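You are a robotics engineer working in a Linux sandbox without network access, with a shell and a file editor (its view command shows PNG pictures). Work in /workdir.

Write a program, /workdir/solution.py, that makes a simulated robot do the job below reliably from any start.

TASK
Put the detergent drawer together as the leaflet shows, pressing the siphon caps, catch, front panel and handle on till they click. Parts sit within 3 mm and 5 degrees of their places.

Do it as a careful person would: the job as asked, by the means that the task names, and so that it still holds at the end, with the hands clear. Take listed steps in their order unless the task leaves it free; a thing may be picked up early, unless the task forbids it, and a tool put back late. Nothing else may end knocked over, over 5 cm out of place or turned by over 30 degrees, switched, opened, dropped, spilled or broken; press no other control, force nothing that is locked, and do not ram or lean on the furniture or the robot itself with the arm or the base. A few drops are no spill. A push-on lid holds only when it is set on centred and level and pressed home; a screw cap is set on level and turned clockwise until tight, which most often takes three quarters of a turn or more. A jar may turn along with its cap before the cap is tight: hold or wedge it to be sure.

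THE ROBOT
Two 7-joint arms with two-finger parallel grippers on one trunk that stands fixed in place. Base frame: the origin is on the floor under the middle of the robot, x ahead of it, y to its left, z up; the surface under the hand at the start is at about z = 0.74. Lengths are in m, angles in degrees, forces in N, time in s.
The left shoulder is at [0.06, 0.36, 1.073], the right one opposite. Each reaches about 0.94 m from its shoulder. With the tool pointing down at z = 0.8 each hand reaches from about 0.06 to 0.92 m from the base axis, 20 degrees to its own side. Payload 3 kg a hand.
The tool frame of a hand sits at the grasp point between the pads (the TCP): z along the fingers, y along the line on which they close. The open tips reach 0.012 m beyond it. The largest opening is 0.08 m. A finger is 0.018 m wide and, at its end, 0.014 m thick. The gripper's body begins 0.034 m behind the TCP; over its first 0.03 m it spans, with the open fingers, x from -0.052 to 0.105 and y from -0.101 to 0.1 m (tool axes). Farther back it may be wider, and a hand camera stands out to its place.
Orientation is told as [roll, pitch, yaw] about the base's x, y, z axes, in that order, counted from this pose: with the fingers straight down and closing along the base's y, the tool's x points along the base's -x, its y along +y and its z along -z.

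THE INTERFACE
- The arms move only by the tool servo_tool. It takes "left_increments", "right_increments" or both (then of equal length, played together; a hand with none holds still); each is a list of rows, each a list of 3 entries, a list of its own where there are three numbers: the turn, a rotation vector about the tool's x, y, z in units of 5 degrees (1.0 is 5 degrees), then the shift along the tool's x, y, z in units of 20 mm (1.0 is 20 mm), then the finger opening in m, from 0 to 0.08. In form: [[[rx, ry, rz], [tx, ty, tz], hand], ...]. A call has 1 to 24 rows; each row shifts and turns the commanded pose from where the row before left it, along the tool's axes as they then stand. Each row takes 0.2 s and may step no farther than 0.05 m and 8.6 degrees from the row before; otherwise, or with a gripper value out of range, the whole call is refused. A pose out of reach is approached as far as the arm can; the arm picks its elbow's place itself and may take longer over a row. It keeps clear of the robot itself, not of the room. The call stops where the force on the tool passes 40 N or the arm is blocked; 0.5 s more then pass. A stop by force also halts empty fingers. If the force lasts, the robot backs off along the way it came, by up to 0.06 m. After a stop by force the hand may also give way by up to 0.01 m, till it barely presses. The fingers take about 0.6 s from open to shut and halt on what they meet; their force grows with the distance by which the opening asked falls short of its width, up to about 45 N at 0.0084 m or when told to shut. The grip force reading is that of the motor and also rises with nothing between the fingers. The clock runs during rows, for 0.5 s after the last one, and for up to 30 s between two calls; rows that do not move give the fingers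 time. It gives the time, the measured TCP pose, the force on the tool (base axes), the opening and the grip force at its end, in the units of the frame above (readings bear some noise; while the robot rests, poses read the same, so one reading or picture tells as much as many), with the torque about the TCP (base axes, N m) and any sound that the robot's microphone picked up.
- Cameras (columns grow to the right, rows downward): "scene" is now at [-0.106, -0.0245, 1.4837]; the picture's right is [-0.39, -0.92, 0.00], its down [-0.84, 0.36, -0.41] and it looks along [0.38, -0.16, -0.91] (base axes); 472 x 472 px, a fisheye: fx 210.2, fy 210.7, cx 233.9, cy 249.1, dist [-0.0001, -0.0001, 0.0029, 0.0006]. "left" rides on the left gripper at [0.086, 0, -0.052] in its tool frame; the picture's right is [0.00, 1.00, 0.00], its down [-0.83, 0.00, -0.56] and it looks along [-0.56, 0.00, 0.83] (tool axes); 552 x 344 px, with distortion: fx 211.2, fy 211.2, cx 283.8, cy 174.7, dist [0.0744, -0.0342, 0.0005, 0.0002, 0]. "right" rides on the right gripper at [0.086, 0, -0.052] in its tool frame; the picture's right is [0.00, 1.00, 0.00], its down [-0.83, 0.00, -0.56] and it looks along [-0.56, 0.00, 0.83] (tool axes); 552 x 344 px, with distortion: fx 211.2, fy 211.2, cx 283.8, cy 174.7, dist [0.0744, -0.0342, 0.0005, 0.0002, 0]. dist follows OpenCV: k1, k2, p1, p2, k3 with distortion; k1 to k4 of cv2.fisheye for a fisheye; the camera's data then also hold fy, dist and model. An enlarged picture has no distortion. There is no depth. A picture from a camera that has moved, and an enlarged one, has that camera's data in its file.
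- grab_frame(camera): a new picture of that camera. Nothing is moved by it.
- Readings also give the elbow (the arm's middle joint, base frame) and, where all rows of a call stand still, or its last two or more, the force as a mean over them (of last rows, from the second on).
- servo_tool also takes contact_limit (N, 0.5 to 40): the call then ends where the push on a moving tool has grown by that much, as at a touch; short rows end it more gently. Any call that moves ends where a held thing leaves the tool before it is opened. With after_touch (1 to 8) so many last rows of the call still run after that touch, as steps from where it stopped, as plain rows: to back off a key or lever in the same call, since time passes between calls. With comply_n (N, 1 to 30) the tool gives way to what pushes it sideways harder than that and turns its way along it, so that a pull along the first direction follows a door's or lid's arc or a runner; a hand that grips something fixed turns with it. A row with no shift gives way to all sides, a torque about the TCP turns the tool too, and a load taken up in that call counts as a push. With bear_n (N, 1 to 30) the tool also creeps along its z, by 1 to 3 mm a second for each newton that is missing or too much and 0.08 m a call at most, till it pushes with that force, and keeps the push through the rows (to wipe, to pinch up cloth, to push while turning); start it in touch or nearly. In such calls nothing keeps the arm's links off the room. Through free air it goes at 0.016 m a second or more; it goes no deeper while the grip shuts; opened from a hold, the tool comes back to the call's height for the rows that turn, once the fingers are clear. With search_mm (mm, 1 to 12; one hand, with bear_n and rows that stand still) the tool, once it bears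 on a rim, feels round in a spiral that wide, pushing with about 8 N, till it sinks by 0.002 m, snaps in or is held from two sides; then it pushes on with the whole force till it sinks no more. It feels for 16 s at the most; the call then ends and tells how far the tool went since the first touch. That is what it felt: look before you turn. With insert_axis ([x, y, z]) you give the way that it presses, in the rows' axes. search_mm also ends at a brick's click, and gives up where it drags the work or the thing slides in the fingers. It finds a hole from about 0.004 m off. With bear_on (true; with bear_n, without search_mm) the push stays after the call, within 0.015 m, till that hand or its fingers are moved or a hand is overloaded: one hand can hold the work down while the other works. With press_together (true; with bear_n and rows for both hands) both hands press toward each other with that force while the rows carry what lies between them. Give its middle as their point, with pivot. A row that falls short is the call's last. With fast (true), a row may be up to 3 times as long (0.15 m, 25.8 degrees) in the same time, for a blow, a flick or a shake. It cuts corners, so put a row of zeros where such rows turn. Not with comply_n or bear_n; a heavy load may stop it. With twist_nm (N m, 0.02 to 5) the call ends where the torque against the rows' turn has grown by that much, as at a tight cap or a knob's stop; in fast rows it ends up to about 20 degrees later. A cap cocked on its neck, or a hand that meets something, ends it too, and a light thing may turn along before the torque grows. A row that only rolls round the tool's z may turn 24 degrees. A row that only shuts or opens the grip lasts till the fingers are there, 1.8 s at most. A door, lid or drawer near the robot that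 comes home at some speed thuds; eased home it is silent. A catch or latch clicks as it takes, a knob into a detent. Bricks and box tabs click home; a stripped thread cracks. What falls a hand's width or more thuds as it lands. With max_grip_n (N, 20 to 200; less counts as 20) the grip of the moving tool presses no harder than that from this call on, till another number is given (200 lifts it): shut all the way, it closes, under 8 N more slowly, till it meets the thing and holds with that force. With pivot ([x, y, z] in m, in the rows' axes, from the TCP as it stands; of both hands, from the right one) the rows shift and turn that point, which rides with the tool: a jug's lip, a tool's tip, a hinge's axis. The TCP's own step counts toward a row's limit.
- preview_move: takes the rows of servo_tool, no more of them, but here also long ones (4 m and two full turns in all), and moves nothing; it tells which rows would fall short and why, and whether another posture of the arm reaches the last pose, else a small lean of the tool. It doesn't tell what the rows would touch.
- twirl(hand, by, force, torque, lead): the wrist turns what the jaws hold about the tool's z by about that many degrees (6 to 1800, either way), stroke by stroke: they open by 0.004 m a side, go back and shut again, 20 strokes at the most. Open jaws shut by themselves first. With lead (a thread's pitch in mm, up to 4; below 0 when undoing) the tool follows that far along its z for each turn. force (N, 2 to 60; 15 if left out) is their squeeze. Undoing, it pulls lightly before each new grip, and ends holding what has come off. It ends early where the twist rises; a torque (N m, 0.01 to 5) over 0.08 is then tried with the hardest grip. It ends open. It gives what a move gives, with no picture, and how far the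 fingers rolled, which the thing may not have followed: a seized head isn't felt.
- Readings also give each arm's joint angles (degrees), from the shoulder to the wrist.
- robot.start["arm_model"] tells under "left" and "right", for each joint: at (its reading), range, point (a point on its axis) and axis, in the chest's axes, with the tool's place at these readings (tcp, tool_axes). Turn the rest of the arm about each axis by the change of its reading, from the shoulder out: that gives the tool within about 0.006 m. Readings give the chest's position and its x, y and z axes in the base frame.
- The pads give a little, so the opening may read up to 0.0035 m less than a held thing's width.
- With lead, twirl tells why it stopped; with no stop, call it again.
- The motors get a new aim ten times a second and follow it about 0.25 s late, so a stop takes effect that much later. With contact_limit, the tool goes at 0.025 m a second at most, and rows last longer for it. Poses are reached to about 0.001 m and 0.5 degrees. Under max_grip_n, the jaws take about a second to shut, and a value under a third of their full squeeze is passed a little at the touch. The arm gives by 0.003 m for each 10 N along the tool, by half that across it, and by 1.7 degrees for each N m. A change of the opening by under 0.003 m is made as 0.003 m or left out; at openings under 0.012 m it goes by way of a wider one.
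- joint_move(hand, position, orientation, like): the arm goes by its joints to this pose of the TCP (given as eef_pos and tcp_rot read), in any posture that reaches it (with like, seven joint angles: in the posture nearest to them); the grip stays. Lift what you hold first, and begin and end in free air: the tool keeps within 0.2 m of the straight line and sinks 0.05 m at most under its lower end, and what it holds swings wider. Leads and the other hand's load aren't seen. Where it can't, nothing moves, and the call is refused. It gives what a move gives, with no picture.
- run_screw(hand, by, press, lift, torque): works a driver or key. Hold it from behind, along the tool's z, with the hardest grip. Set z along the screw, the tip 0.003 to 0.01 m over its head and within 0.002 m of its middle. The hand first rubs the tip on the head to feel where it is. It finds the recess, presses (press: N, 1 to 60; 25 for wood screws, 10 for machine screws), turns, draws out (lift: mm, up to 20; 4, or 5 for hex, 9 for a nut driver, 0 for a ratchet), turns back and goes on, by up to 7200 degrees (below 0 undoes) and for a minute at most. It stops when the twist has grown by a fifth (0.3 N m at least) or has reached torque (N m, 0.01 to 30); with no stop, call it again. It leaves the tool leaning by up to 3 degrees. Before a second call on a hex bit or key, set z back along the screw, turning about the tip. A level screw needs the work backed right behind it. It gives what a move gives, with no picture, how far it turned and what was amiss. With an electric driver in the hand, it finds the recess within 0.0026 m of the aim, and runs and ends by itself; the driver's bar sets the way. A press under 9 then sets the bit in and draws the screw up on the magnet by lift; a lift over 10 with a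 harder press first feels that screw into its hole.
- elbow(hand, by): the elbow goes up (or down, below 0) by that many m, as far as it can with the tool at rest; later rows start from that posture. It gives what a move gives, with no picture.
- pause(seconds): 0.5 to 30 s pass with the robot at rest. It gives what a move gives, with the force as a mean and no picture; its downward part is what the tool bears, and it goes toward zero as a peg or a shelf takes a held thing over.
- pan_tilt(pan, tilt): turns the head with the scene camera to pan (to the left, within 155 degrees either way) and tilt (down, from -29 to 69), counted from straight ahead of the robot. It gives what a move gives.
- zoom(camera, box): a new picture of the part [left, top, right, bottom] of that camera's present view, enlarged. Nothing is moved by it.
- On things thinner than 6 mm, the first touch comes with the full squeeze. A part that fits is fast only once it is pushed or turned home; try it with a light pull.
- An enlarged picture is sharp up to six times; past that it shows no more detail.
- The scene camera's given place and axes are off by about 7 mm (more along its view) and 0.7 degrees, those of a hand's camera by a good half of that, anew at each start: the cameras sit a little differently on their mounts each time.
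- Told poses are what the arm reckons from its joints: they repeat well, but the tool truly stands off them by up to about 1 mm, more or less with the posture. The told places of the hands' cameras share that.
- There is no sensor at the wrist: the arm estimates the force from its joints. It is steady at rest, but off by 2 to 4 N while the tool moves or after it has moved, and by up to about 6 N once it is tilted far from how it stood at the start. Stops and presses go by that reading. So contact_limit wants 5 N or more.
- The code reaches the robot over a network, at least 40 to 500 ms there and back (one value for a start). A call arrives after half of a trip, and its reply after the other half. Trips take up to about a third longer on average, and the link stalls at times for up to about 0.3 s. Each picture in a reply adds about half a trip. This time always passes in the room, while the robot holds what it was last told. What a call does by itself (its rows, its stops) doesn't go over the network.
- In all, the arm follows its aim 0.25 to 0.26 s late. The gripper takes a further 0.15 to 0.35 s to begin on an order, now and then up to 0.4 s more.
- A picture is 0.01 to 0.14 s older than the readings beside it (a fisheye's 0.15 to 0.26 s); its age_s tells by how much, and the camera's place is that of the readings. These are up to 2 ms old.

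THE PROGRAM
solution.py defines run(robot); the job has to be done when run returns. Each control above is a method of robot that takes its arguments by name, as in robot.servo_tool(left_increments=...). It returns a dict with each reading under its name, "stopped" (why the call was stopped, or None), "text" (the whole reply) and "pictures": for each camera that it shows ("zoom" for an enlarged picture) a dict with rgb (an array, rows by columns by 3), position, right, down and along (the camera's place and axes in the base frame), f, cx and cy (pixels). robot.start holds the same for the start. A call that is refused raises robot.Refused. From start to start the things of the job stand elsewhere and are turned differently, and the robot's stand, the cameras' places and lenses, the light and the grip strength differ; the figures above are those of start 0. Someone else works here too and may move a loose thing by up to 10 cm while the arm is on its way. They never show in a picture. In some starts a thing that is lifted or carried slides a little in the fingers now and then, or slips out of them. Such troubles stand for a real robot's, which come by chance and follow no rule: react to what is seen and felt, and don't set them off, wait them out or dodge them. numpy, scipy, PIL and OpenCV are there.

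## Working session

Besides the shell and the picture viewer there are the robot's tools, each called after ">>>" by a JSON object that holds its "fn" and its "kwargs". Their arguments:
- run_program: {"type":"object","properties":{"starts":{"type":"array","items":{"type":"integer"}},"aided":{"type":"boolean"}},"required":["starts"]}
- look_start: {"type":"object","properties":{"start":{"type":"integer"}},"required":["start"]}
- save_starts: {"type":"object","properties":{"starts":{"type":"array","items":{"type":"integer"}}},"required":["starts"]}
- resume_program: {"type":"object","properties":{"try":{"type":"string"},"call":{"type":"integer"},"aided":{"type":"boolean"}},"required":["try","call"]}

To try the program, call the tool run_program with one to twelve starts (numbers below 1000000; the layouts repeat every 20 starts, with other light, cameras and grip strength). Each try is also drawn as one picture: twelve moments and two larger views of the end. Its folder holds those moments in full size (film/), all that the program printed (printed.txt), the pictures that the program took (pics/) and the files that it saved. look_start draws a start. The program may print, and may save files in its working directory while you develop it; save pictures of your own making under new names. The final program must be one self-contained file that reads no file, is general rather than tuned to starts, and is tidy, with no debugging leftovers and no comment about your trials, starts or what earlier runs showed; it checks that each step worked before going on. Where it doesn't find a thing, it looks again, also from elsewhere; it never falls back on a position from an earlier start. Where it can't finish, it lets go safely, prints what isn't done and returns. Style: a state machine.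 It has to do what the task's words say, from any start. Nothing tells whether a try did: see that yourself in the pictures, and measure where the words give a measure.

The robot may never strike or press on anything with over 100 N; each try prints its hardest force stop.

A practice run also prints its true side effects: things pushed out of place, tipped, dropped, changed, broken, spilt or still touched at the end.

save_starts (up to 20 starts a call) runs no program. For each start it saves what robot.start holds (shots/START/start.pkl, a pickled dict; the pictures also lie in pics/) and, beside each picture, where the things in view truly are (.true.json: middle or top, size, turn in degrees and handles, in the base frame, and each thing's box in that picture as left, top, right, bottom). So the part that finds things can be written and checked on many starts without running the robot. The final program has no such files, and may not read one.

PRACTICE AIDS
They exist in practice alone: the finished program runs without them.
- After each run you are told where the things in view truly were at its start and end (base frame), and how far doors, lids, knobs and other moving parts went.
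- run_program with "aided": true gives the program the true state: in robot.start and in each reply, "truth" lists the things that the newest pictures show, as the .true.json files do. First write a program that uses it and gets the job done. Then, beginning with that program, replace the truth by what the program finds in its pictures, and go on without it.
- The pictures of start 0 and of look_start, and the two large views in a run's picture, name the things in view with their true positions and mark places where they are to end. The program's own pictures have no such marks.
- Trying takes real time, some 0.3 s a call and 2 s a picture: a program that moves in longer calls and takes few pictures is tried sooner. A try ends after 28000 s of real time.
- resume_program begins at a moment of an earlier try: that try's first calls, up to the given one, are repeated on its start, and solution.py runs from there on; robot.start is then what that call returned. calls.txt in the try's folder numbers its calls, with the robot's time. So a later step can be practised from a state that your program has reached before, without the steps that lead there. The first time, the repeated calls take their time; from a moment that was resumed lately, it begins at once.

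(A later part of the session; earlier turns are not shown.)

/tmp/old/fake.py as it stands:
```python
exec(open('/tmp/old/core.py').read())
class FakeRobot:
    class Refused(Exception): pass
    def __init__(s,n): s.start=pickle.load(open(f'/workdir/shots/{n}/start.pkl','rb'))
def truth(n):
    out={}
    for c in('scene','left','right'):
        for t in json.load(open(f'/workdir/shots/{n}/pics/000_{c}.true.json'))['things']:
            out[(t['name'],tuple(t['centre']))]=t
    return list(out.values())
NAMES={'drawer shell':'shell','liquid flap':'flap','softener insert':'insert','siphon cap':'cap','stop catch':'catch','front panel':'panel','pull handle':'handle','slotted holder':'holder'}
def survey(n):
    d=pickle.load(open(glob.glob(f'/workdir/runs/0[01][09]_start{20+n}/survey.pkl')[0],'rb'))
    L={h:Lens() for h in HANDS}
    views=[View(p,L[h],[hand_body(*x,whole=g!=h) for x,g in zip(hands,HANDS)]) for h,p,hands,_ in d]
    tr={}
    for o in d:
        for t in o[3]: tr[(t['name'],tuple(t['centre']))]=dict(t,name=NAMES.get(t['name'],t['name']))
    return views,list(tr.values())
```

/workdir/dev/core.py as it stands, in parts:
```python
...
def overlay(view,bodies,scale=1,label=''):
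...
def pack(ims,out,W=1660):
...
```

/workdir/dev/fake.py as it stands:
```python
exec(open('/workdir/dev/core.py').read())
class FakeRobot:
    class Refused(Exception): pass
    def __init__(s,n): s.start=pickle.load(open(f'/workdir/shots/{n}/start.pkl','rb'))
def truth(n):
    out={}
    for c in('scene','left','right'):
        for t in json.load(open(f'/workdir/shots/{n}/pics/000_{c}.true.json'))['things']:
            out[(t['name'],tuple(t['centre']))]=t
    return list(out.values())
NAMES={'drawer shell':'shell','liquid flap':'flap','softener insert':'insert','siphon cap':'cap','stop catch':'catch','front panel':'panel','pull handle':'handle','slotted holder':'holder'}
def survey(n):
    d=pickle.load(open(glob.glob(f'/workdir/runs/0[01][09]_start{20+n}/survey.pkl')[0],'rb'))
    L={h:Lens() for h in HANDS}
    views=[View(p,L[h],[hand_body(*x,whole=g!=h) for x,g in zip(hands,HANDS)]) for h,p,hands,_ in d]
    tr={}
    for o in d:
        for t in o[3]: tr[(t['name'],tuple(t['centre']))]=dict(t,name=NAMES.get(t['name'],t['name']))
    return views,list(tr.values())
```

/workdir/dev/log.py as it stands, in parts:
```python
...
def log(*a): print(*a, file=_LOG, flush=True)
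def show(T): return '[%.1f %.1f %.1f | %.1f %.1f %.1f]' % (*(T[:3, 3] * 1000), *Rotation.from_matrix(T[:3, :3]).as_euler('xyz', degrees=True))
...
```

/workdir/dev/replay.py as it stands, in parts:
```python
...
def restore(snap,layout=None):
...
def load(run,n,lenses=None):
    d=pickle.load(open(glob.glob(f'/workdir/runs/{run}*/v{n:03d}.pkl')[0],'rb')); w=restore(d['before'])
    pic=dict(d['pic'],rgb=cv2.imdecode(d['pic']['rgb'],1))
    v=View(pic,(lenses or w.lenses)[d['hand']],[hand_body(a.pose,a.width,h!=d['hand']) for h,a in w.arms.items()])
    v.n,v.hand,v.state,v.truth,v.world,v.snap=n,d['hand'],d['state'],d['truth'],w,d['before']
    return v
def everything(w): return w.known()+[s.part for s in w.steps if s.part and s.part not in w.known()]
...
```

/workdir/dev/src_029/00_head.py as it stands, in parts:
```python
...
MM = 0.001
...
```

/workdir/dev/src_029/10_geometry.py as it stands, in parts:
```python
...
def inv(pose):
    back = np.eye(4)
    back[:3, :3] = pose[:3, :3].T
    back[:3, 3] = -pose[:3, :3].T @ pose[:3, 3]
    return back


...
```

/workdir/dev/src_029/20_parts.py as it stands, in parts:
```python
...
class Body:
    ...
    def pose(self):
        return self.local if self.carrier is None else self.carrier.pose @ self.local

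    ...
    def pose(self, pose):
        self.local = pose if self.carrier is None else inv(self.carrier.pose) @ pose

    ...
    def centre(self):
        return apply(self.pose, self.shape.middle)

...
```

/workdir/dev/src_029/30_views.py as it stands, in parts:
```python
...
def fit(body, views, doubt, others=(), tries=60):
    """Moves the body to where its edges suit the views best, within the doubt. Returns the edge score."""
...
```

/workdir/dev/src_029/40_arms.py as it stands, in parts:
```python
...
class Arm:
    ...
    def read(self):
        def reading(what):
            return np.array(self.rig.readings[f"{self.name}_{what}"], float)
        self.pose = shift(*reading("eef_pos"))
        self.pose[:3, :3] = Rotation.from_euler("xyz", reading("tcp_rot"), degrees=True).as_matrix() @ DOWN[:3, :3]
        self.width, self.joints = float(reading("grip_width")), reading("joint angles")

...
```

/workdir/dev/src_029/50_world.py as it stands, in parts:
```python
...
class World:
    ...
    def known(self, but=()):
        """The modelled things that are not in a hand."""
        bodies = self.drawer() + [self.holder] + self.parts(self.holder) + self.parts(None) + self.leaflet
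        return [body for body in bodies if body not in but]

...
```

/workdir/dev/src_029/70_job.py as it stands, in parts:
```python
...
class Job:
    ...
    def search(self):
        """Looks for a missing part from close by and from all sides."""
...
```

```bash
cd /workdir && cat dev/pic.py; grep -n -A14 "^DROPPED cap c169" runs/030_start140/log.txt | cut -c1-330; echo; sed -n '/^DROPPED handle c339/,/c39[0-9] t/p' runs/030_start143/log.txt | cut -c1-260 | head -90
```

```text
"""usage: pic.py RUN n[,n..] [stepindex|x,y,z] [size]  -> /tmp/o.png, crops of logged views with the model drawn in"""
exec(open('/workdir/dev/replay.py').read())
ims=[]; run=sys.argv[1]; size=int(sys.argv[4]) if len(sys.argv)>4 else 220
for n in sys.argv[2].split(','):
    v=load(run,int(n)); w=v.world
    if len(sys.argv)>3:
        c=np.array([float(x) for x in sys.argv[3].split(',')]) if ',' in sys.argv[3] else w.steps[int(sys.argv[3])].part.centre()
        p=v.project(c[None])[0][0]; im=cv2.resize(cv2.getRectSubPix(np.ascontiguousarray(v.rgb),(size,size*3//4),tuple(map(float,p))),(440,330),interpolation=cv2.INTER_CUBIC)
    else: im=np.ascontiguousarray(v.rgb)
    cv2.putText(im,n,(3,12),0,0.45,(255,255,0),1); ims.append(im)
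pack(ims,'/tmp/o.png',1330)
187:DROPPED cap c169 t348 v38
188-SEARCH cap c170 t349 v38
189-    posture off right 46 [ -24.    16.4   43.3  134.4  -30.7   20.  -155.7]
190-    find cap [39, 40, 41, 42] [ 568. -155.  760.] ('[558.0 -156.0 756.2 | -98.4 73.8 3.8]', array([ 555., -140.,  756.]), 'tilt 92') truth [([0.718, -0.114, 0.764], -112.0, 0), ([0.554, -0.138, 0.753], -174.0, 85)]
191-    ! in shell
192-    cpu 10
193-PLAN cap c183 t376 v42
194-    ! no plan
195-    cpu 63
196-SURVEY cap c183 t376 v42
197-    settle [0.37 0.45 0.34 0.39] wobble [0.49 0.33 0.44 0.14]
198-    settle [0.37 0.45 0.33 0.39 0.47 0.37 0.39 0.43] wobble [0.42 0.26 0.51 0.22 0.45 0.29 0.66 0.21]
199-    lens [array([-0.49, -1.24, -2.09,  0.08,  0.2 ,  0.13]), array([ 1.63, -0.82,  1.44,  0.15,  0.13, -0.07])] shell [645.4 -74.6 740.0 | 0.0 0.0 -85.7] [[719, -114], [555, -140], [729, -230], [429, -326], [781, -410]]
200-    cpu 15
201-PLAN cap c200 t444 v50

DROPPED handle c339 t711 v69
SEARCH handle c340 t712 v69
    find handle [70, 71, 72, 73] [ 518. -149.  760.] ('[536.3 -128.9 793.9 | 62.9 2.2 -90.8]', array([ 524., -129.,  800.]), 'tilt 63') truth [([0.524, -0.129, 0.799], -91.0, 63)]
    ! in shell
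    cpu 13
PLAN handle c351 t738 v73
    move right handle [639.4 -6.3 965.0 | 39.7 -13.4 177.9] pick [528.4 -96.2 814.8 | 170.4 -19.8 -86.4] w28 cost 3.5 early 0
    then [676.7 -8.5 977.3 | 123.0 -26.9 -162.8] [643.3 8.5 982.7 | 141.6 1.7 7.5] take [0.9 0.0 23.4 | 180.0 -15.0 180.0] give [-33.5 13.9 15.4 | 90.0 0.0 22.5] early 0
APPROACH handle c351 t738 v73
    fit shell [74] 0.61 [-0.6 0.2 0.1 | -0.0 0.0 0.0]
    fit handle [74, 70, 71, 72, 73] 0.51 [0.6 0.0 0.1 | 0.2 0.1 -0.1]
GRASP handle c353 t754 v74
    c356 r servo {'contact_limit': 8} z75.0 F [ 0.   1.  -0.9] w39.8 
    shut w29.4
LIFT handle c357 t761 v74
CARRY handle c358 t763 v74
HAND_OVER handle c360 t769 v74
    fit handle [75] 0.66 [-0.4 -0.6 1.2 | -0.1 -0.2 0.2]
    fit handle [75] 0.60 [-0.2 -1.4 1.2 | -0.1 -0.3 2.2]
    fit handle [75] 0.68 [2.5 -0.4 1.2 | -0.1 -0.2 0.2]
    fit handle [75, 76] 0.50 [1.8 3.5 -0.6 | 1.1 0.2 0.5]
    fit handle [75, 76] 0.51 [1.9 3.6 -0.6 | 1.2 0.2 0.4]
    fit handle [75, 76] 0.51 [1.9 3.6 -0.6 | 1.2 0.2 0.4]
    home 3 [0.1 -0.1 -0.0 | 0.1 0.1 -0.0]
    c368 l servo {'contact_limit': 8} z245.0 F [3.4 2.2 2.6] w41.0 
    shut w29.1
LIFT handle c372 t791 v76
CARRY handle c373 t793 v76
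ALIGN handle c375 t798 v76
    fit shell [77] 0.57 [1.1 -0.4 0.5 | 0.0 -0.0 -0.2]
    fit shell [79] 0.71 [-0.4 0.7 0.3 | -0.0 0.2 0.1]
    fit handle [78, 79] 0.30 [0.8 -0.2 2.5 | 0.9 0.2 0.3]
    fit handle [78, 79] 0.31 [0.7 -0.2 2.6 | 0.9 0.4 0.3]
    fit handle [78, 79] 0.29 [1.5 -0.2 2.5 | 0.8 -0.2 0.3]
    in hand [-0.2 -0.6 -3.4 | -1.2 0.2 -1.0] shell [608.9 -100.5 740.9 | 0.0 0.0 -89.1]
INSERT handle c379 t804 v79
    home 1 [0.3 -0.3 -0.5 | -0.1 -0.2 0.3]
    c381 l servo {'contact_limit': 8} z101.8 F [-1.9  0.5  1.6] w29.0 stopped in row 6 : 
    part at [0.5 -0.2 35.9 | -0.0 -0.3 -0.3]
CARRY handle c382 t809 v79
ALIGN handle c383 t810 v79
    fit shell [80] 0.56 [0.0 -0.2 0.5 | 0.0 -0.0 -0.2]
    fit shell [82] 0.69 [-0.9 0.3 0.1 | -0.0 0.1 0.2]
    fit handle [81, 82] 0.35 [-0.1 0.6 -0.3 | 0.1 -0.2 0.1]
    fit handle [81, 82] 0.36 [-0.1 0.6 -0.3 | 0.1 -0.1 0.0]
    fit handle [81, 82] 0.35 [-0.1 0.6 -0.3 | 0.1 -0.1 0.0]
    in hand [-0.1 -0.1 -3.2 | -1.5 0.2 -1.1] shell [609.0 -100.4 740.8 | 0.0 -0.0 -89.1]
INSERT handle c387 t812 v82
    home 1 [-0.4 0.1 0.1 | -0.2 -0.2 0.2]
    c389 l servo {'contact_limit': 8} z101.9 F [-1.1  1.1  1. ] w29.0 stopped in row 5 : 
    part at [-0.1 -0.3 35.6 | 0.2 -0.3 -0.2]
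CARRY handle c390 t817 v82
```

```bash
cd /workdir && cat dev/replay.py && sed -n '1,200p' dev/core.py | head -80
```

```text
exec(open('/workdir/dev/fake.py').read())
class FakeArm:
    def __init__(s,name,st): s.name=name; s.aim,s.opening,s.pose,s.width=st
def restore(snap,layout=None):
    w=World(); w.shell.pose=snap['shell']; w.holder.pose=snap['holder']; w.leaflet=[Body(SHAPES['leaflet'],p) for p in snap['leaflet']]
    w.arms={h:FakeArm(h,a) for h,a in zip(HANDS,snap['arms'])}
    w.lenses={h:Lens(*[x.copy() for x in l]) for h,l in zip(HANDS,snap['lens'])}
    car={None:None,'shell':w.shell,'holder':w.holder,**w.arms}
    for s,p,d in zip(w.steps,snap['parts'],snap['done']):
        s.part=p and Body(s.kind.shape,p[1],car[p[0]]); s.done=d
    for s,a in zip(w.steps,snap.get('askew',[])): s.askew=a
    return w
def load(run,n,lenses=None):
    d=pickle.load(open(glob.glob(f'/workdir/runs/{run}*/v{n:03d}.pkl')[0],'rb')); w=restore(d['before'])
    pic=dict(d['pic'],rgb=cv2.imdecode(d['pic']['rgb'],1))
    v=View(pic,(lenses or w.lenses)[d['hand']],[hand_body(a.pose,a.width,h!=d['hand']) for h,a in w.arms.items()])
    v.n,v.hand,v.state,v.truth,v.world,v.snap=n,d['hand'],d['state'],d['truth'],w,d['before']
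    return v
def everything(w): return w.known()+[s.part for s in w.steps if s.part and s.part not in w.known()]
def offline(run,snap):
    """world + planner from a state snapshot"""
    folder=glob.glob('/workdir/runs/'+run+'*')[0]; d=pickle.load(open(sorted(glob.glob(folder+'/'+snap+'*.pkl'))[0],'rb')); n=int(re.search(r'start(\d+)',folder)[1])%20
    w=restore(d); w.table=t=Table.__new__(Table); t.chart=Chart([]); t.to_edge=np.load(f'/workdir/dev/worlds/edge{n}.npy')
    t.clutter=[Body(Shape([p/MM],step=8.0),pose) for p,pose in d.get('clutter') or []]
    rig=Rig(FakeRobot(n))
    for a,s in zip(rig.arms,d['arms']): a.aim=a.pose=s[0]
    return w,Planner(rig,w)
import pickle,glob,time,sys,os,json
for _f in sorted(glob.glob('/workdir/src/[0-8]*.py')): exec(compile(open(_f).read(),_f,'exec'))
np.set_printoptions(precision=2,suppress=True,linewidth=200)
def overlay(view,bodies,scale=1,label=''):
    im=cv2.resize(view.rgb,None,fx=scale,fy=scale,interpolation=cv2.INTER_CUBIC)
    for b in bodies:
        t=Trace(view,b,bodies,1.5*MM,most=3000)
        if not t.count: continue
        w,_=t.matches()
        for p,a in zip(t.pixels,w):
            x,y=np.round((p+0.5)*scale-0.5).astype(int); im[y:y+1+(scale>1.2),x:x+2]=(0,255,0) if a>0.3 else (255,0,0)
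    cv2.putText(im,label,(3,12),0,0.45,(255,255,0),1)
    return im
def pack(ims,out,W=1660):
    rows=[[]];w=0
    for i in ims:
        if w+i.shape[1]>W and rows[-1]: rows.append([]);w=0
        rows[-1].append(i);w+=i.shape[1]
    H=sum(max(i.shape[0] for i in r) for r in rows); W=max(sum(i.shape[1] for i in r) for r in rows); M=np.zeros((H,W,3),np.uint8);y=0
    for r in rows:
        x=0
        for i in r: M[y:y+i.shape[0],x:x+i.shape[1]]=i;x+=i.shape[1]
        y+=max(i.shape[0] for i in r)
    cv2.imwrite(out,M[...,::-1])
def show(T):
    return '[%.1f %.1f %.1f | %.2f %.2f %.2f]'%(*(T[:3,3]*1000),*Rotation.from_matrix(T[:3,:3]).as_euler('xyz',degrees=True))
```

```bash
cd /workdir && python3 dev/pic.py 030_start143 75,76,78,79
```

```text
(no output)
```

View /tmp/o.png

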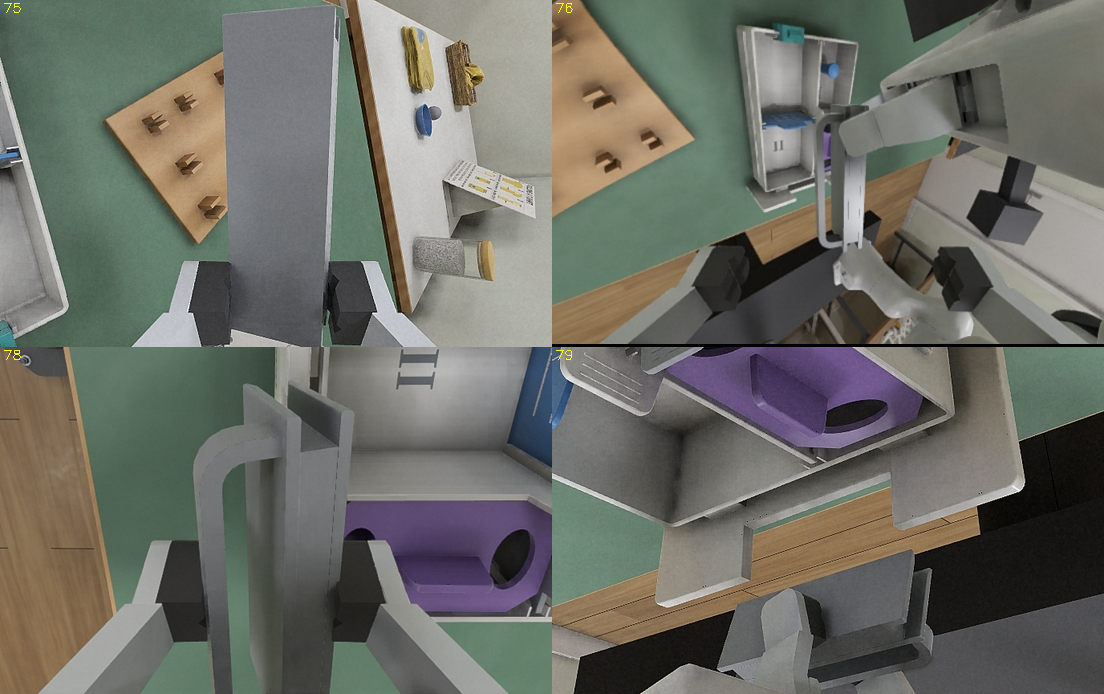

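```bash
cd /workdir && cat > dev/over.py <<'E'
"""usage: over.py RUN SNAP n,n [scale] -> /tmp/o.png: logged views with the model of that snapshot drawn in"""
exec(open('/workdir/dev/replay.py').read())
run,snap=sys.argv[1:3]; ims=[]
d=pickle.load(open(sorted(glob.glob('/workdir/runs/'+run+'*/'+snap+'*.pkl'))[0],'rb')); w=restore(d)
for n in sys.argv[3].split(','):
    v=load(run,int(n)); ims.append(overlay(v,everything(w),float(sys.argv[4]) if len(sys.argv)>4 else 1.3,n))
pack(ims,'/tmp/o.png',1500)
E
python3 dev/over.py 030_start143 s379_align 77,78,79; sed -n '/^CARRY handle c390/,$p' runs/030_start143/log.txt | grep -E "servo|part at|in hand" | cut -c1-150 | head -40
```

```text
    in hand [0.0 -0.3 -2.9 | -0.7 -0.1 -0.9] shell [608.8 -100.4 740.8 | 0.0 -0.0 -89.1]
    c396 l servo {'contact_limit': 8} z102.0 F [0.  1.4 0.8] w29.0 stopped in row 5 : 
    part at [0.3 -0.0 35.9 | -0.1 0.1 -0.2]
    in hand [0.3 -0.3 -3.7 | -1.1 -1.9 -1.1] shell [609.0 -100.5 740.6 | 0.0 -0.0 -89.1]
    c403 l servo {'contact_limit': 8} z103.3 F [-0.8 -0.1  0.2] w29.0 stopped in row 4 : 
    part at [-1.0 -1.1 36.3 | -0.1 -0.3 -0.1]
    in hand [0.4 -0.2 -4.2 | -1.1 -2.3 -1.4] shell [608.9 -100.6 740.8 | 0.0 -0.0 -89.1]
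    c410 l servo {'contact_limit': 8} z103.6 F [-0.9  1.2  1.1] w29.0 stopped in row 5 : 
    part at [0.8 -1.0 35.5 | 0.1 0.1 0.1]
    in hand [0.3 -0.3 -4.5 | -1.0 -2.6 -1.4] shell [608.9 -100.6 740.7 | 0.0 -0.0 -89.1]
    c417 l servo {'contact_limit': 8} z104.2 F [-0.8  0.6 -0.4] w29.0 stopped in row 3 : 
    part at [-0.9 0.5 35.8 | -0.1 0.2 0.1]
    in hand [0.3 -0.1 -4.1 | -0.8 -2.5 -1.3] shell [608.9 -100.9 740.8 | 0.0 -0.0 -89.1]
    c424 l servo {'contact_limit': 8} z103.8 F [-0.2  0.5  2.6] w29.0 stopped in row 4 : 
    part at [2.2 -0.1 35.8 | -0.2 -0.2 0.0]
    in hand [0.3 -0.1 -4.4 | -0.9 -2.7 -1.4] shell [608.9 -101.0 741.0 | 0.0 -0.0 -89.0]
    c431 l servo {'contact_limit': 8} z104.3 F [-0.8  2.1  2. ] w29.0 stopped in row 4 : 
    part at [-2.1 0.2 35.0 | -0.3 0.1 0.1]
    in hand [0.6 -0.2 -4.4 | -0.9 -2.7 -1.4] shell [608.9 -100.9 740.8 | 0.0 -0.0 -89.0]
    c438 l servo {'contact_limit': 8} z103.6 F [-0.4  1.3  1.4] w29.0 stopped in row 4 : 
    part at [-0.1 1.5 36.1 | 0.1 0.2 0.0]
    in hand [0.6 -0.1 -4.5 | -0.9 -2.7 -1.3] shell [609.2 -100.9 740.9 | 0.0 -0.0 -89.0]
    c445 l servo {'contact_limit': 8} z103.8 F [0.4 0.1 1.5] w29.0 stopped in row 4 : 
    part at [-0.1 -0.9 36.2 | 0.1 -0.1 -0.3]
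    in hand [0.3 0.0 -4.5 | -1.0 -2.5 -1.2] shell [609.6 -101.2 741.0 | 0.0 -0.0 -89.0]
    c452 l servo {'contact_limit': 8} z103.9 F [1.  1.4 0.7] w29.0 stopped in row 5 : 
    part at [-0.7 0.3 35.6 | 0.2 -0.2 -0.1]
    in hand [0.4 0.1 -3.0 | -0.7 0.0 -0.9] shell [609.5 -101.5 740.8 | 0.0 -0.0 -88.8]
    c460 l servo {'contact_limit': 8} z102.1 F [-1.3  2.   1.9] w29.0 stopped in row 4 : 
    part at [-0.6 0.3 36.0 | 0.0 0.2 -0.1]
    c466 l servo {'contact_limit': 6} z24.0 F [-0.2  1.4  0.9] w29.0 stopped in row 20 : 
```

View /tmp/o.png

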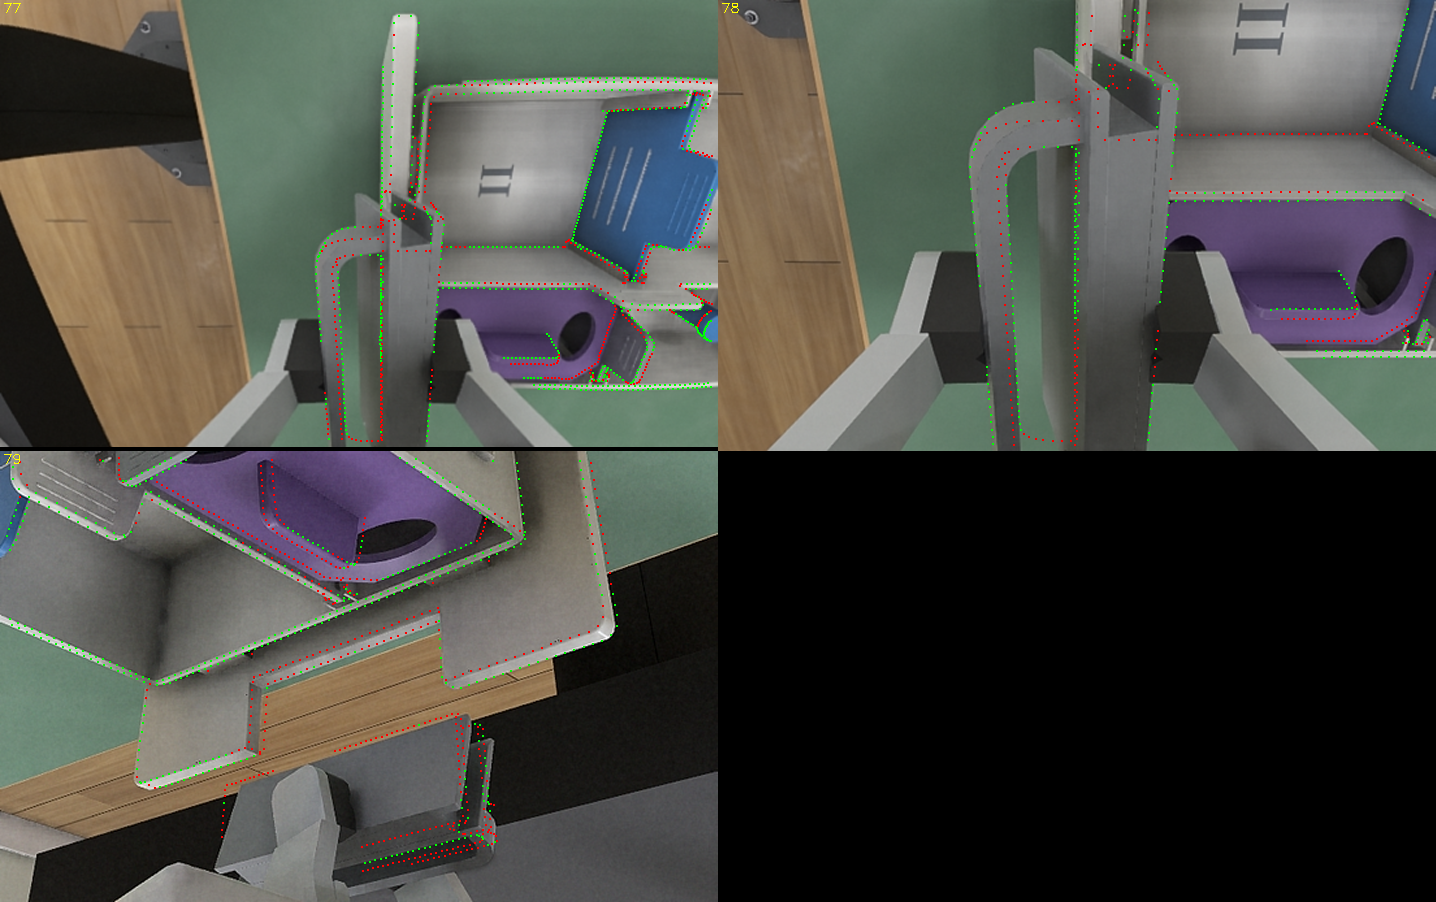

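```bash
cd /workdir && cat > /tmp/t.py <<'E'
exec(open('/workdir/dev/replay.py').read())
run='030_start143'
for n in (75,76,77,78,79,81,82):
    v=load(run,n); s=v.world.steps[8]
    print(n,v.hand,v.state,show(s.part.pose),(s.part.centre()*1e3).round(1),[ (t['centre'],t['yaw'],t['tilt']) for t in v.truth if 'handle' in t['name']])
d=pickle.load(open(glob.glob('/workdir/runs/'+run+'/s379_align*')[0],'rb')); w=restore(d)
vs=[load(run,78),load(run,79)]; p=w.steps[8].part; a=w.arms['left']; st=p.pose
for roll in (0.7,5,10):
    p.pose=st
    axes,lever=a.pose[:3,:3],p.centre()-a.pose[:3,3]
    turns=axes*np.radians([roll,8,roll])
    D=np.block([[axes*np.array([5,1,5])*MM,np.cross(turns.T,lever).T],[np.zeros((3,3)),turns]])
    print(roll,fit(p,vs,D,w.known()),show(inv(st)@p.pose),show(inv(a.pose)@p.pose))
E
python3 /tmp/t.py
```

```text
75 right hand_over [639.6 -6.3 965.8 | 39.95 -13.33 177.94] [642.4   2.6 976.2] [([0.643, 0.006, 0.978], 178.0, 26)]
76 left hand_over [640.3 -5.5 966.1 | 39.86 -13.56 177.96] [643.1   3.4 976.6] [([0.643, 0.006, 0.978], 178.0, 26)]
77 left align [479.3 -101.6 827.5 | 0.01 -0.22 -89.19] [ 479.3 -101.5  841.5] [([0.477, -0.101, 0.844], -89.0, 18)]
78 left align [479.3 -101.6 827.5 | 0.01 -0.22 -89.19] [ 479.3 -101.5  841.5] [([0.477, -0.101, 0.844], -89.0, 18)]
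79 right align [479.3 -101.4 827.4 | 0.01 -0.12 -89.19] [ 479.3 -101.4  841.4] [([0.477, -0.101, 0.844], -89.0, 18)]
81 left align [479.4 -103.1 827.6 | 0.01 -0.16 -89.35] [ 479.4 -103.   841.6] [([0.477, -0.102, 0.842], -89.0, 20)]
82 right align [479.3 -103.0 827.6 | -0.09 -0.15 -89.33] [ 479.3 -102.9  841.6] [([0.477, -0.102, 0.842], -89.0, 20)]
0.7 0.3111424453382394 [-0.2 0.0 0.1 | 0.15 0.37 0.03] [-5.1 0.0 19.3 | -178.57 14.40 179.27]
5 0.3071110437778407 [0.3 0.1 -0.1 | 0.28 -0.13 -0.00] [-5.7 0.0 19.4 | -178.43 14.91 179.32]
10 0.30631310229701125 [0.3 0.1 -0.1 | 0.31 -0.12 -0.01] [-5.6 0.1 19.4 | -178.41 14.90 179.33]
```

```bash
cd /workdir && sed -n '/^DROPPED catch c317/,/^PLAN panel/p' runs/030_start144/log.txt | grep -v "fit shell" | cut -c1-220 | head -70
```

```text
DROPPED catch c317 t707 v75
SEARCH catch c318 t708 v75
    find catch [76, 77, 78, 79] [ 633. -336.  760.] ('[659.4 -409.1 739.9 | 0.0 0.0 122.5]', array([ 659., -409.,  755.]), 'tilt 0') truth [([0.66, -0.409, 0.755], -57.0, 0)]
    ! level
    cpu 10
PLAN catch c329 t728 v79
    move right catch seat pick [659.4 -409.0 763.4 | -180.0 0.0 122.5] w16 cost 0.0 early 0
APPROACH catch c329 t728 v79
    fit catch [80] 0.62 [-0.7 -0.3 -0.0 | -0.0 0.0 2.1]
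    fit catch [80] 0.44 [0.0 -0.1 0.1 | -2.0 -0.0 0.0]
    fit catch [80] 0.40 [0.0 -1.1 0.3 | -2.1 0.0 -0.0]
    fit catch [80] 0.61 [-0.3 -0.8 -0.0 | -0.0 0.0 -27.3]
    fit catch [80] 0.64 [0.1 -0.1 -0.0 | -0.0 0.0 -0.3]
GRASP catch c332 t747 v80
    c334 r servo {'contact_limit': 8} z23.0 F [ 0.5 -1.   0.1] w28.1 
    shut w15.4
LIFT catch c335 t753 v80
CARRY catch c336 t755 v80
ALIGN catch c337 t758 v80
    fit catch [82, 83] 0.51 [-0.4 0.2 0.4 | 0.1 -0.0 -0.0]
    fit catch [82, 83] 0.51 [-0.4 0.2 0.5 | 0.1 -0.1 -0.0]
    fit catch [82, 83] 0.51 [-0.4 0.2 0.5 | 0.1 -0.1 -0.0]
    in hand [0.5 -0.1 -0.9 | 0.1 0.0 0.3] shell [617.2 -80.7 739.8 | 0.0 -0.0 179.8]
INSERT catch c341 t763 v83
    home 1 [-0.2 0.0 0.8 | 0.3 -0.1 0.1]
    c343 r servo {'contact_limit': 8} z73.7 F [ 0.6 -0.9  0.6] w15.4 stopped in row 13 : 
    part at [-0.4 -0.1 24.5 | 0.0 -0.1 -0.1]
CARRY catch c344 t768 v83
ALIGN catch c345 t769 v83
    fit catch [85, 86] 0.52 [0.0 -0.3 0.1 | -0.1 -0.1 0.0]
    fit catch [85, 86] 0.52 [0.0 -0.3 0.1 | -0.1 -0.2 0.0]
    fit catch [85, 86] 0.52 [0.0 -0.3 0.1 | -0.1 -0.2 0.0]
    in hand [0.3 0.1 -1.0 | -0.1 -0.0 0.1] shell [617.1 -80.7 740.0 | 0.0 -0.0 179.7]
INSERT catch c348 t769 v86
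    home 1 [-0.2 0.5 0.4 | -0.2 -0.1 -0.2]
    c350 r servo {'contact_limit': 8} z72.0 F [1.  0.5 1.9] w15.4 stopped in row 13 : 
    part at [0.2 0.3 25.1 | 0.3 0.3 0.3]
CARRY catch c351 t775 v86
ALIGN catch c352 t776 v86
    fit catch [88, 89] 0.52 [0.1 -0.1 0.0 | 0.0 -0.1 -0.1]
    fit catch [88, 89] 0.52 [0.1 -0.1 0.0 | 0.0 -0.1 -0.1]
    fit catch [88, 89] 0.52 [0.1 -0.1 0.0 | 0.0 -0.1 -0.1]
    in hand [0.4 0.0 -1.1 | -0.0 -0.1 0.2] shell [617.1 -80.7 739.9 | 0.0 -0.0 179.8]
INSERT catch c355 t776 v89
    home 2 [-0.4 0.0 -0.0 | -0.2 0.1 -0.1]
    c358 r servo {'contact_limit': 8} z70.4 F [0.3 0.1 0.7] w15.4 stopped in row 14 : 
    part at [1.5 0.5 25.3 | -0.1 -0.3 -0.0]
CARRY catch c359 t783 v89
ALIGN catch c360 t784 v89
    fit catch [91, 92] 0.53 [0.4 0.0 0.2 | -0.0 -0.1 0.1]
    fit catch [91, 92] 0.53 [0.4 0.0 0.2 | -0.0 -0.1 0.0]
    fit catch [91, 92] 0.53 [0.4 0.0 0.2 | -0.0 -0.1 0.0]
    in hand [0.6 0.0 -1.3 | -0.1 -0.3 0.1] shell [616.7 -80.5 739.9 | 0.0 -0.0 179.6]
INSERT catch c363 t784 v92
    home 1 [0.0 -0.3 -0.2 | -0.2 0.0 -0.3]
    c365 r servo {'contact_limit': 8} z68.6 F [ 0.1 -0.5  0. ] w15.4 stopped in row 15 : 
    part at [-0.4 -0.9 24.8 | -0.2 -0.0 0.3]
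CARRY catch c366 t790 v92
ALIGN catch c367 t790 v92
    fit catch [94, 95] 0.55 [-0.3 0.0 -0.2 | 0.1 -0.2 -0.1]
    fit catch [94, 95] 0.55 [-0.3 0.0 -0.2 | 0.1 -0.4 -0.1]
    fit catch [94, 95] 0.55 [-0.3 0.0 -0.2 | 0.1 -0.3 -0.1]
    in hand [0.3 -0.0 -1.2 | 0.0 -0.3 0.2] shell [616.9 -80.0 740.0 | 0.0 -0.0 179.8]
INSERT catch c370 t790 v95
    home 1 [0.4 -0.6 -0.0 | -0.1 0.1 0.1]
    c372 r servo {'contact_limit': 8} z72.0 F [-0.1  0.   1.2] w15.4 stopped in row 12 : 
    part at [1.1 -0.9 24.7 | -0.1 -0.1 -0.1]
CARRY catch c373 t796 v95
ALIGN catch c374 t797 v95
    fit catch [97, 98] 0.52 [0.5 -0.0 -0.3 | -0.0 -0.5 0.0]
```

```bash
cd /workdir && sed -n '/^DROPPED insert c242/,/^PLAN catch/p' runs/030_start144/log.txt | grep -v "fit shell" | cut -c1-260 | head -70
```

```text
DROPPED insert c242 t519 v55
SEARCH insert c243 t520 v55
    find insert [56, 57, 58, 59] [ 681. -157.  760.] False truth [([0.81, -0.182, 0.767], 169.0, 149)]
    ! not found
    cpu 9
SURVEY insert c255 t546 v59
    settle [0.42 0.42 0.37 0.38] wobble [0.45 0.23 0.17 0.36]
    lens [array([-1.87,  2.94,  3.42,  0.31,  0.04, -0.19]), array([ 0.07, -0.72,  0.2 , -0.16, -0.85,  0.12])] shell [616.2 -81.4 740.0 | 0.0 -0.0 179.6] [[571, -151], [572, -26], [814, -186], [624, -412], [662, -470]]
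PLAN insert c263 t569 v63
    move right insert [610.0 -300.0 770.0 | 0.0 88.5 0.0] pick [803.2 -183.6 802.4 | 180.0 -1.5 -15.0] w64 cost 1.0 early 0
APPROACH insert c263 t569 v63
    fit insert [64] 0.16 [-0.2 8.1 -8.1 | 6.0 -0.0 -0.2]
    fit insert [64] 0.13 [-0.1 -5.8 -2.1 | 9.9 0.0 -0.3]
    fit insert [64] 0.10 [0.1 6.3 2.9 | 5.9 0.0 -0.2]
    fit insert [64] 0.21 [-6.2 -1.1 -0.0 | -0.0 -0.0 -1.6]
    fit insert [64] 0.16 [0.1 1.4 4.6 | -3.4 -0.0 0.1]
SEARCH insert c265 t580 v64
    find insert [65, 66, 67, 68] [ 814. -186.  760.] ('[794.4 -178.8 793.4 | 179.9 -30.9 -11.2]', array([ 809., -182.,  768.]), 'tilt 149') truth [([0.81, -0.182, 0.767], 169.0, 149)]
    ! askew
    cpu 11
PLAN insert c276 t601 v68
    move right insert [654.8 -325.7 776.9 | 180.0 -81.5 120.0] pick [828.3 -185.6 794.4 | -179.9 0.9 168.7] w64 cost 9.4 early 0
APPROACH insert c276 t601 v68
    fit insert [69, 65, 66, 67, 68] 0.48 [0.2 0.0 0.1 | -0.1 -0.2 -0.0]
GRASP insert c278 t616 v69
    c280 r servo {'contact_limit': 8} z54.3 F [ 0.9 -0.6  0.1] w75.7 
    shut w64.1
LIFT insert c281 t622 v69
CARRY insert c282 t624 v69
    c283 r servo {} z187.7 F [-1.2 -1.6 -3.3] w48.4 stopped in row 20 : the held thing left the tool; the commanded pose is now the measured one heard: thud
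SURVEY insert c283 t628 v69
DROPPED insert c284 t632 v69
SEARCH insert c285 t633 v69
    find insert [70, 71, 72, 73] [ 662. -288.  760.] ('[500.6 -273.4 793.1 | -179.6 31.2 -121.1]', array([ 509., -260.,  767.]), 'tilt 149') truth [([0.509, -0.261, 0.767], -122.0, 149)]
    ! askew
    cpu 11
PLAN insert c296 t655 v73
    move right insert [625.0 -326.0 770.0 | -0.0 88.5 60.0] pick [519.5 -242.3 793.8 | -179.7 -28.8 -121.4] w64 cost 3.8 early 0
APPROACH insert c296 t655 v73
    fit insert [74, 70, 71, 72, 73] 0.46 [-0.1 -0.2 -0.1 | 0.1 -0.1 0.1]
GRASP insert c298 t671 v74
    c300 r servo {'contact_limit': 8} z53.4 F [-0.1 -0.1  0.6] w76.0 
    shut w63.2
LIFT insert c301 t677 v74
CARRY insert c302 t679 v74
    c303 r servo {} z178.5 F [ 0.6 -1.7  0.5] w5.5 stopped in row 9 : the held thing left the tool; the commanded pose is now the measured one heard: thud
GIVE_UP insert c303 t682 v74
PUT_DOWN insert c303 t682 v74
PLAN catch c307 t690 v74
```

```bash
cd /workdir && cat > dev/drops.py <<'E'
"""usage: drops.py RUNPREFIX...  -> lifts and uninjected drops by part and grip width; jams by part"""
import sys,glob,re,collections
lifts=collections.Counter(); drops=collections.defaultdict(list); ins=collections.Counter(); jams=collections.Counter(); per=collections.Counter(); nl=collections.Counter()
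for pre in sys.argv[1:]:
  for d in sorted(glob.glob('/workdir/runs/'+pre+'*')):
    key=None; inj=False; prev=None
    for l in open(d+'/log.txt'):
        m=re.match(r'    move (\w+) (.*?) (seat|\[.*?\]) pick \[(.*?)\] w(\d+)',l)
        if m: key=(m[2],int(m[5]))
        s=l.split(' ')[0]
        if s=='LIFT': lifts[key]+=1; inj=False; nl[d[-8:]]+=1
        if 'let fall' in l: inj=True
        if s=='DROPPED' and not inj: drops[key].append(d.split('start')[1]+':'+re.search(r' c(\d+)',l)[1]+prev[0]); per[d[-8:]]+=1
        if s=='INSERT': ins[key[0]]+=1
        if s=='CARRY' and prev=='INSERT': jams[key[0]]+=1
        if s.isupper(): prev=s
for k in sorted(lifts): print(k,lifts[k],len(drops[k]),drops[k])
print({k:(jams[k],ins[k]) for k in ins}); print({k[5:]:(per[k],nl[k]) for k in nl})
E
python3 dev/drops.py 022 026 030
```

```text
('cap', 16) 5 0 []
('cap', 21) 77 5 ['113:111C', '142:146L', '144:138L', '147:161L', '147:181C']
('cap', 33) 5 1 ['144:120C']
('catch', 16) 22 0 []
('catch', 28) 13 1 ['113:207C']
('catch', 31) 1 0 []
('flap', 3) 37 3 ['116:47C', '120:51L', '146:54L']
('flap', 45) 8 0 []
('handle', 13) 2 0 []
('handle', 28) 7 0 []
('handle', 29) 24 1 ['145:443L']
('handle', 39) 3 1 ['141:323S']
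('insert', 4) 25 2 ['145:210L', '145:305L']
('insert', 36) 3 0 []
('insert', 64) 4 1 ['144:284S']
('long divider', 3) 37 2 ['129:57L', '145:30C']
('long divider', 45) 8 0 []
('panel', 7) 35 1 ['121:195L']
('panel', 53) 3 1 ['120:196C']
('panel', 56) 10 1 ['122:220L']
('short divider', 3) 34 0 []
('short divider', 45) 2 0 []
('short divider', 62) 5 0 []
{'long divider': (1, 30), 'flap': (14, 43), 'short divider': (11, 40), 'cap': (0, 36), 'insert': (7, 24), 'catch': (5, 23), 'panel': (1, 29), 'handle': (11, 29)}
{'108': (0, 12), '109': (0, 14), '110': (0, 10), '111': (0, 9), '112': (0, 13), '113': (2, 14), '114': (0, 12), '115': (0, 9), '116': (1, 2), '117': (0, 10), '118': (0, 12), '119': (0, 10), '120': (2, 11), '121': (1, 11), '122': (1, 10), '123': (0, 8), '124': (0, 4), '125': (0, 10), '126': (0, 6), '127': (0, 9), '129': (1, 7), '130': (0, 9), '135': (0, 7), '139': (0, 7), '140': (0, 7), '141': (1, 17), '142': (1, 21), '143': (0, 17), '144': (3, 17), '145': (4, 23), '146': (1, 19), '147': (2, 23)}
```

```bash
cd /workdir && sed -n '/^DROPPED handle c420/,/^HAND_OVER/p' runs/030_start147/log.txt | grep -E "find|move|servo|!|^DRAG|^SLIDE" | cut -c1-260 | head -50; echo; sed -n '/^DROPPED insert c234/,/^PLAN catch/p' runs/030_start145/log.txt | grep -E "find|move|servo|!|^DRAG|^SLIDE|fit insert|shut" | cut -c1-260 | head -50
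```

```text
    find handle [92, 93, 94, 95] [ 712. -243.  760.] ('[727.0 -249.2 751.3 | -55.9 -0.3 97.4]', array([ 715., -251.,  759.]), 'tilt 56') truth [([0.706, -0.252, 0.748], -83.0, 49)]
    ! askew
    move right handle [697.0 -301.1 751.3 | -55.9 -0.3 97.4] pick [711.8 -248.2 788.0 | 180.0 0.0 180.0] w0 cost 0.1 early 0
DRAG handle c432 t950 v95
    c436 r servo {'contact_limit': 6} z42.3 F [-0.5  1.2  0.5] w0.0 stopped in row 15 : 
    c437 r servo {'bear_n': 6} z38.9 F [-0.8  1.3  5.5] w0.0 
    find handle [96, 97, 98, 99] [ 685. -303.  760.] ('[699.5 -294.8 760.4 | -95.6 -0.3 97.3]', array([ 686., -297.,  759.]), 'tilt 96') truth [([0.68, -0.297, 0.748], -83.0, 49)]
    ! askew
    move right handle [481.2 -4.7 964.9 | -43.7 -5.3 -25.8] pick [681.9 -263.4 760.2 | -174.0 -22.1 -85.0] w28 cost 2.3 early 0
    c455 r servo {'contact_limit': 8} z20.2 F [-0.2  3.4  0.3] w40.0 
    ! missed w37.0
    find handle [101, 102, 103, 104] [ 686. -297.  760.] ('[702.1 -297.0 759.9 | -98.9 -4.3 92.3]', array([ 688., -297.,  758.]), 'tilt 99') truth [([0.683, -0.298, 0.748], -88.0, 49)]
    ! askew
    move right handle [645.7 -317.6 759.9 | -98.9 -4.3 92.3] pick [688.1 -302.0 768.1 | 180.0 0.0 180.0] w0 cost 0.1 early 0
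DRAG handle c468 t1054 v104
    c471 r servo {'contact_limit': 6} z39.6 F [-1.   0.1 -1.1] w0.0 stopped in row 12 : 
    c472 r servo {'bear_n': 6} z39.5 F [1.  2.  5.3] w0.0 
    find handle [105, 106, 107, 108] [ 632. -318.  760.] ('[647.7 -316.4 760.9 | -95.5 -0.5 91.8]', array([ 634., -317.,  760.]), 'tilt 96') truth [([0.628, -0.317, 0.748], -88.0, 49)]
    ! askew
    move right handle [482.1 -3.3 963.3 | -41.9 -10.5 -30.9] pick [633.2 -283.0 760.6 | -173.6 -29.3 -91.4] w28 cost 2.9 early 0
    c490 r servo {'contact_limit': 8} z20.3 F [-0.9  1.5  0.7] w40.0 
    ! missed w36.9
    find handle [110, 111, 112, 113] [ 634. -317.  760.] ('[650.1 -319.8 758.7 | -97.8 -2.5 87.3]', array([ 636., -319.,  757.]), 'tilt 98') truth [([0.631, -0.319, 0.748], -93.0, 49)]
    ! askew
    move right None [662.8 -78.4 740.1 | 0.1 0.0 7.5] pick [595.4 -128.0 788.6 | 180.0 0.1 -82.5] w3 cost 0.0 early 0
    c508 r servo {'contact_limit': 8} z47.8 F [-1.9  1.6  0.3] w9.6 
SLIDE handle c509 t1180 v114
    move right handle [601.6 -355.1 758.7 | -97.8 -2.5 87.3] pick [635.7 -323.7 767.4 | 180.0 0.0 180.0] w0 cost 0.1 early 0
DRAG handle c513 t1185 v115
    c516 r servo {'contact_limit': 6} z39.7 F [-0.8  0.   2. ] w0.0 stopped in row 11 : 
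    c517 r servo {'bear_n': 6} z39.3 F [1.3 3.7 7. ] w0.0 
    find handle [116, 117, 118, 119] [ 588. -354.  760.] ('[595.3 -353.6 738.9 | 49.0 0.2 -92.8]', array([ 585., -353.,  748.]), 'tilt 49') truth [([0.585, -0.353, 0.748], -93.0, 49)]
    ! askew
    move right handle [506.0 -0.9 958.9 | 25.4 8.2 -124.2] pick [584.1 -379.4 758.4 | -177.8 22.6 -92.0] w39 cost 2.5 early 0
    c535 r servo {'contact_limit': 8} z18.8 F [-0.9 -0.9 -0.6] w50.8 

    find insert [54, 55, 56, 57] [ 605. -232.  760.] ('[612.0 -375.8 792.2 | -180.0 -31.3 -31.4]', array([ 625., -384.,  767.]), 'tilt 149') truth [([0.625, -0.384, 0.767], 148.0, 149)]
    ! askew
    move right insert [655.0 -386.0 770.0 | 0.0 -88.5 -120.0] pick [643.0 -394.7 793.0 | -180.0 28.7 -31.4] w64 cost 3.4 early 0
    fit insert [58, 54, 55, 56, 57] 0.52 [0.1 0.0 0.1 | 0.0 -0.4 0.0]
    c254 r servo {'contact_limit': 8} z52.2 F [0.1 1.3 1.2] w75.7 
    shut w63.2
    fit insert [59] 0.54 [-0.5 0.2 -0.5 | 0.3 -0.4 -0.2]
    fit insert [59] 0.54 [-0.6 0.2 -0.5 | 0.3 -0.4 -0.2]
    fit insert [59] 0.33 [4.3 0.2 -0.6 | 0.4 -7.1 -0.2]
    c262 r servo {'contact_limit': 6} z63.6 F [1.1 0.1 4.7] w63.2 
    move right insert [670.0 -360.0 740.0 | 0.0 0.0 -120.0] pick [684.9 -334.1 774.0 | -180.0 -43.5 -120.0] w36 cost 6.7 early 0
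    fit insert [60] 0.46 [-0.3 0.4 -4.1 | 0.2 0.0 -0.0]
    fit insert [60] 0.28 [0.0 -1.9 6.9 | -14.6 0.1 0.4]
    fit insert [60] 0.10 [0.1 1.8 5.9 | 9.3 0.0 -0.2]
    fit insert [60] 0.06 [0.0 0.2 1.1 | 1.4 0.0 -0.0]
    fit insert [60] 0.46 [0.1 0.4 0.7 | -0.2 -0.0 -0.0]
    c270 r servo {'contact_limit': 8} z34.8 F [ 0.8 -1.3  0.4] w48.1 
    shut w34.8
    c272 r servo {} z75.1 F [ 0.1 -1.4  0.6] w24.9 stopped in row 6 : the held thing left the tool; the commanded pose is now the measured one
    find insert [61, 62, 63, 64] [ 671. -360.  760.] ('[657.1 -401.7 771.9 | -151.1 -89.4 33.8]', array([ 671., -375.,  772.]), 'tilt 91') truth [([0.671, -0.375, 0.771], -117.0, 90)]
    ! askew
    move right insert [670.0 -360.0 740.0 | 0.0 0.0 -120.0] pick [684.6 -348.4 773.7 | 179.6 -45.6 -116.9] w36 cost 7.0 early 0
    fit insert [65, 61, 62, 63, 64] 0.53 [0.0 0.1 -0.0 | -0.0 0.0 0.1]
    c287 r servo {'contact_limit': 8} z33.8 F [ 0.2 -1.7  1.1] w47.6 
    shut w36.8
    fit insert [66] 0.44 [-0.5 0.3 1.1 | 0.0 2.1 -0.0]
    fit insert [66] 0.55 [0.2 0.3 -0.4 | -0.0 -1.0 -0.0]
    fit insert [66] 0.55 [0.2 0.3 -0.4 | -0.0 -1.0 -0.1]
    c295 r servo {'contact_limit': 6} z60.8 F [-1.4  1.5  0.4] w36.8 stopped in row 11 : 
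    move right insert seat pick [670.0 -360.0 798.0 | 180.0 0.0 150.0] w4 cost 0.1 early 0
    fit insert [67] 0.70 [-0.3 -5.6 0.1 | -0.0 -0.0 -0.2]
    fit insert [67] 0.25 [-0.1 -1.8 -1.6 | -0.2 0.0 0.0]
    fit insert [67] 0.23 [-0.1 -1.1 -4.7 | -4.8 0.0 0.1]
    fit insert [67] 0.06 [0.0 -2.5 1.0 | -13.3 0.0 0.3]
    fit insert [67] 0.70 [-0.4 -0.8 0.1 | 0.0 0.0 -0.2]
    c303 r servo {'contact_limit': 8} z58.6 F [-0.5  0.  -0.2] w16.2 
    shut w3.2
    c306 r servo {} z102.8 F [-0.6 -0.8  0.3] w0.0 stopped in row 1 : the held thing left the tool; the commanded pose is now the measured one
    find insert [68, 69, 70, 71] [ 670. -360.  760.] ('[680.6 -358.7 740.4 | 0.0 -0.0 61.3]', array([ 681., -359.,  770.]), 'tilt 0') truth [([0.681, -0.359, 0.77], 61.0, 0)]
    ! level
    move right insert seat pick [680.6 -358.7 798.4 | -180.0 0.0 -28.7] w4 cost 0.1 early 0
    fit insert [72] 0.67 [-1.0 5.1 0.2 | 0.0 0.0 1.3]
    fit insert [72] 0.25 [-0.1 -1.4 -3.8 | -1.4 -0.0 0.0]
    fit insert [72] 0.24 [-0.1 -3.0 -3.1 | -15.8 0.1 0.4]
    fit insert [72] 0.06 [-0.0 -2.9 -0.5 | -12.8 0.0 0.3]
    fit insert [72] 0.69 [0.3 -0.3 0.2 | 0.0 0.0 0.0]
    c321 r servo {'contact_limit': 8} z57.8 F [-0.1  0.5  0.3] w15.9 
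    shut w3.2
    fit insert [74, 75] 0.60 [0.0 -0.6 -4.3 | 0.0 0.1 0.3]
    fit insert [74, 75] 0.60 [0.0 -0.6 -4.4 | 0.0 0.1 0.3]
```

```bash
cd /workdir && grep -n "find handle" runs/030_start147/log.txt | cut -c1-60; python3 dev/pic.py 030_start147 89,90,91,98,99,100 0.70,-0.15,0.76 260
```

```text
502:    find handle [92, 93, 94, 95] [ 712. -243.  760.] ('[
511:    find handle [96, 97, 98, 99] [ 685. -303.  760.] ('[
526:    find handle [101, 102, 103, 104] [ 686. -297.  760.]
535:    find handle [105, 106, 107, 108] [ 632. -318.  760.]
549:    find handle [110, 111, 112, 113] [ 634. -317.  760.]
567:    find handle [116, 117, 118, 119] [ 588. -354.  760.]
```

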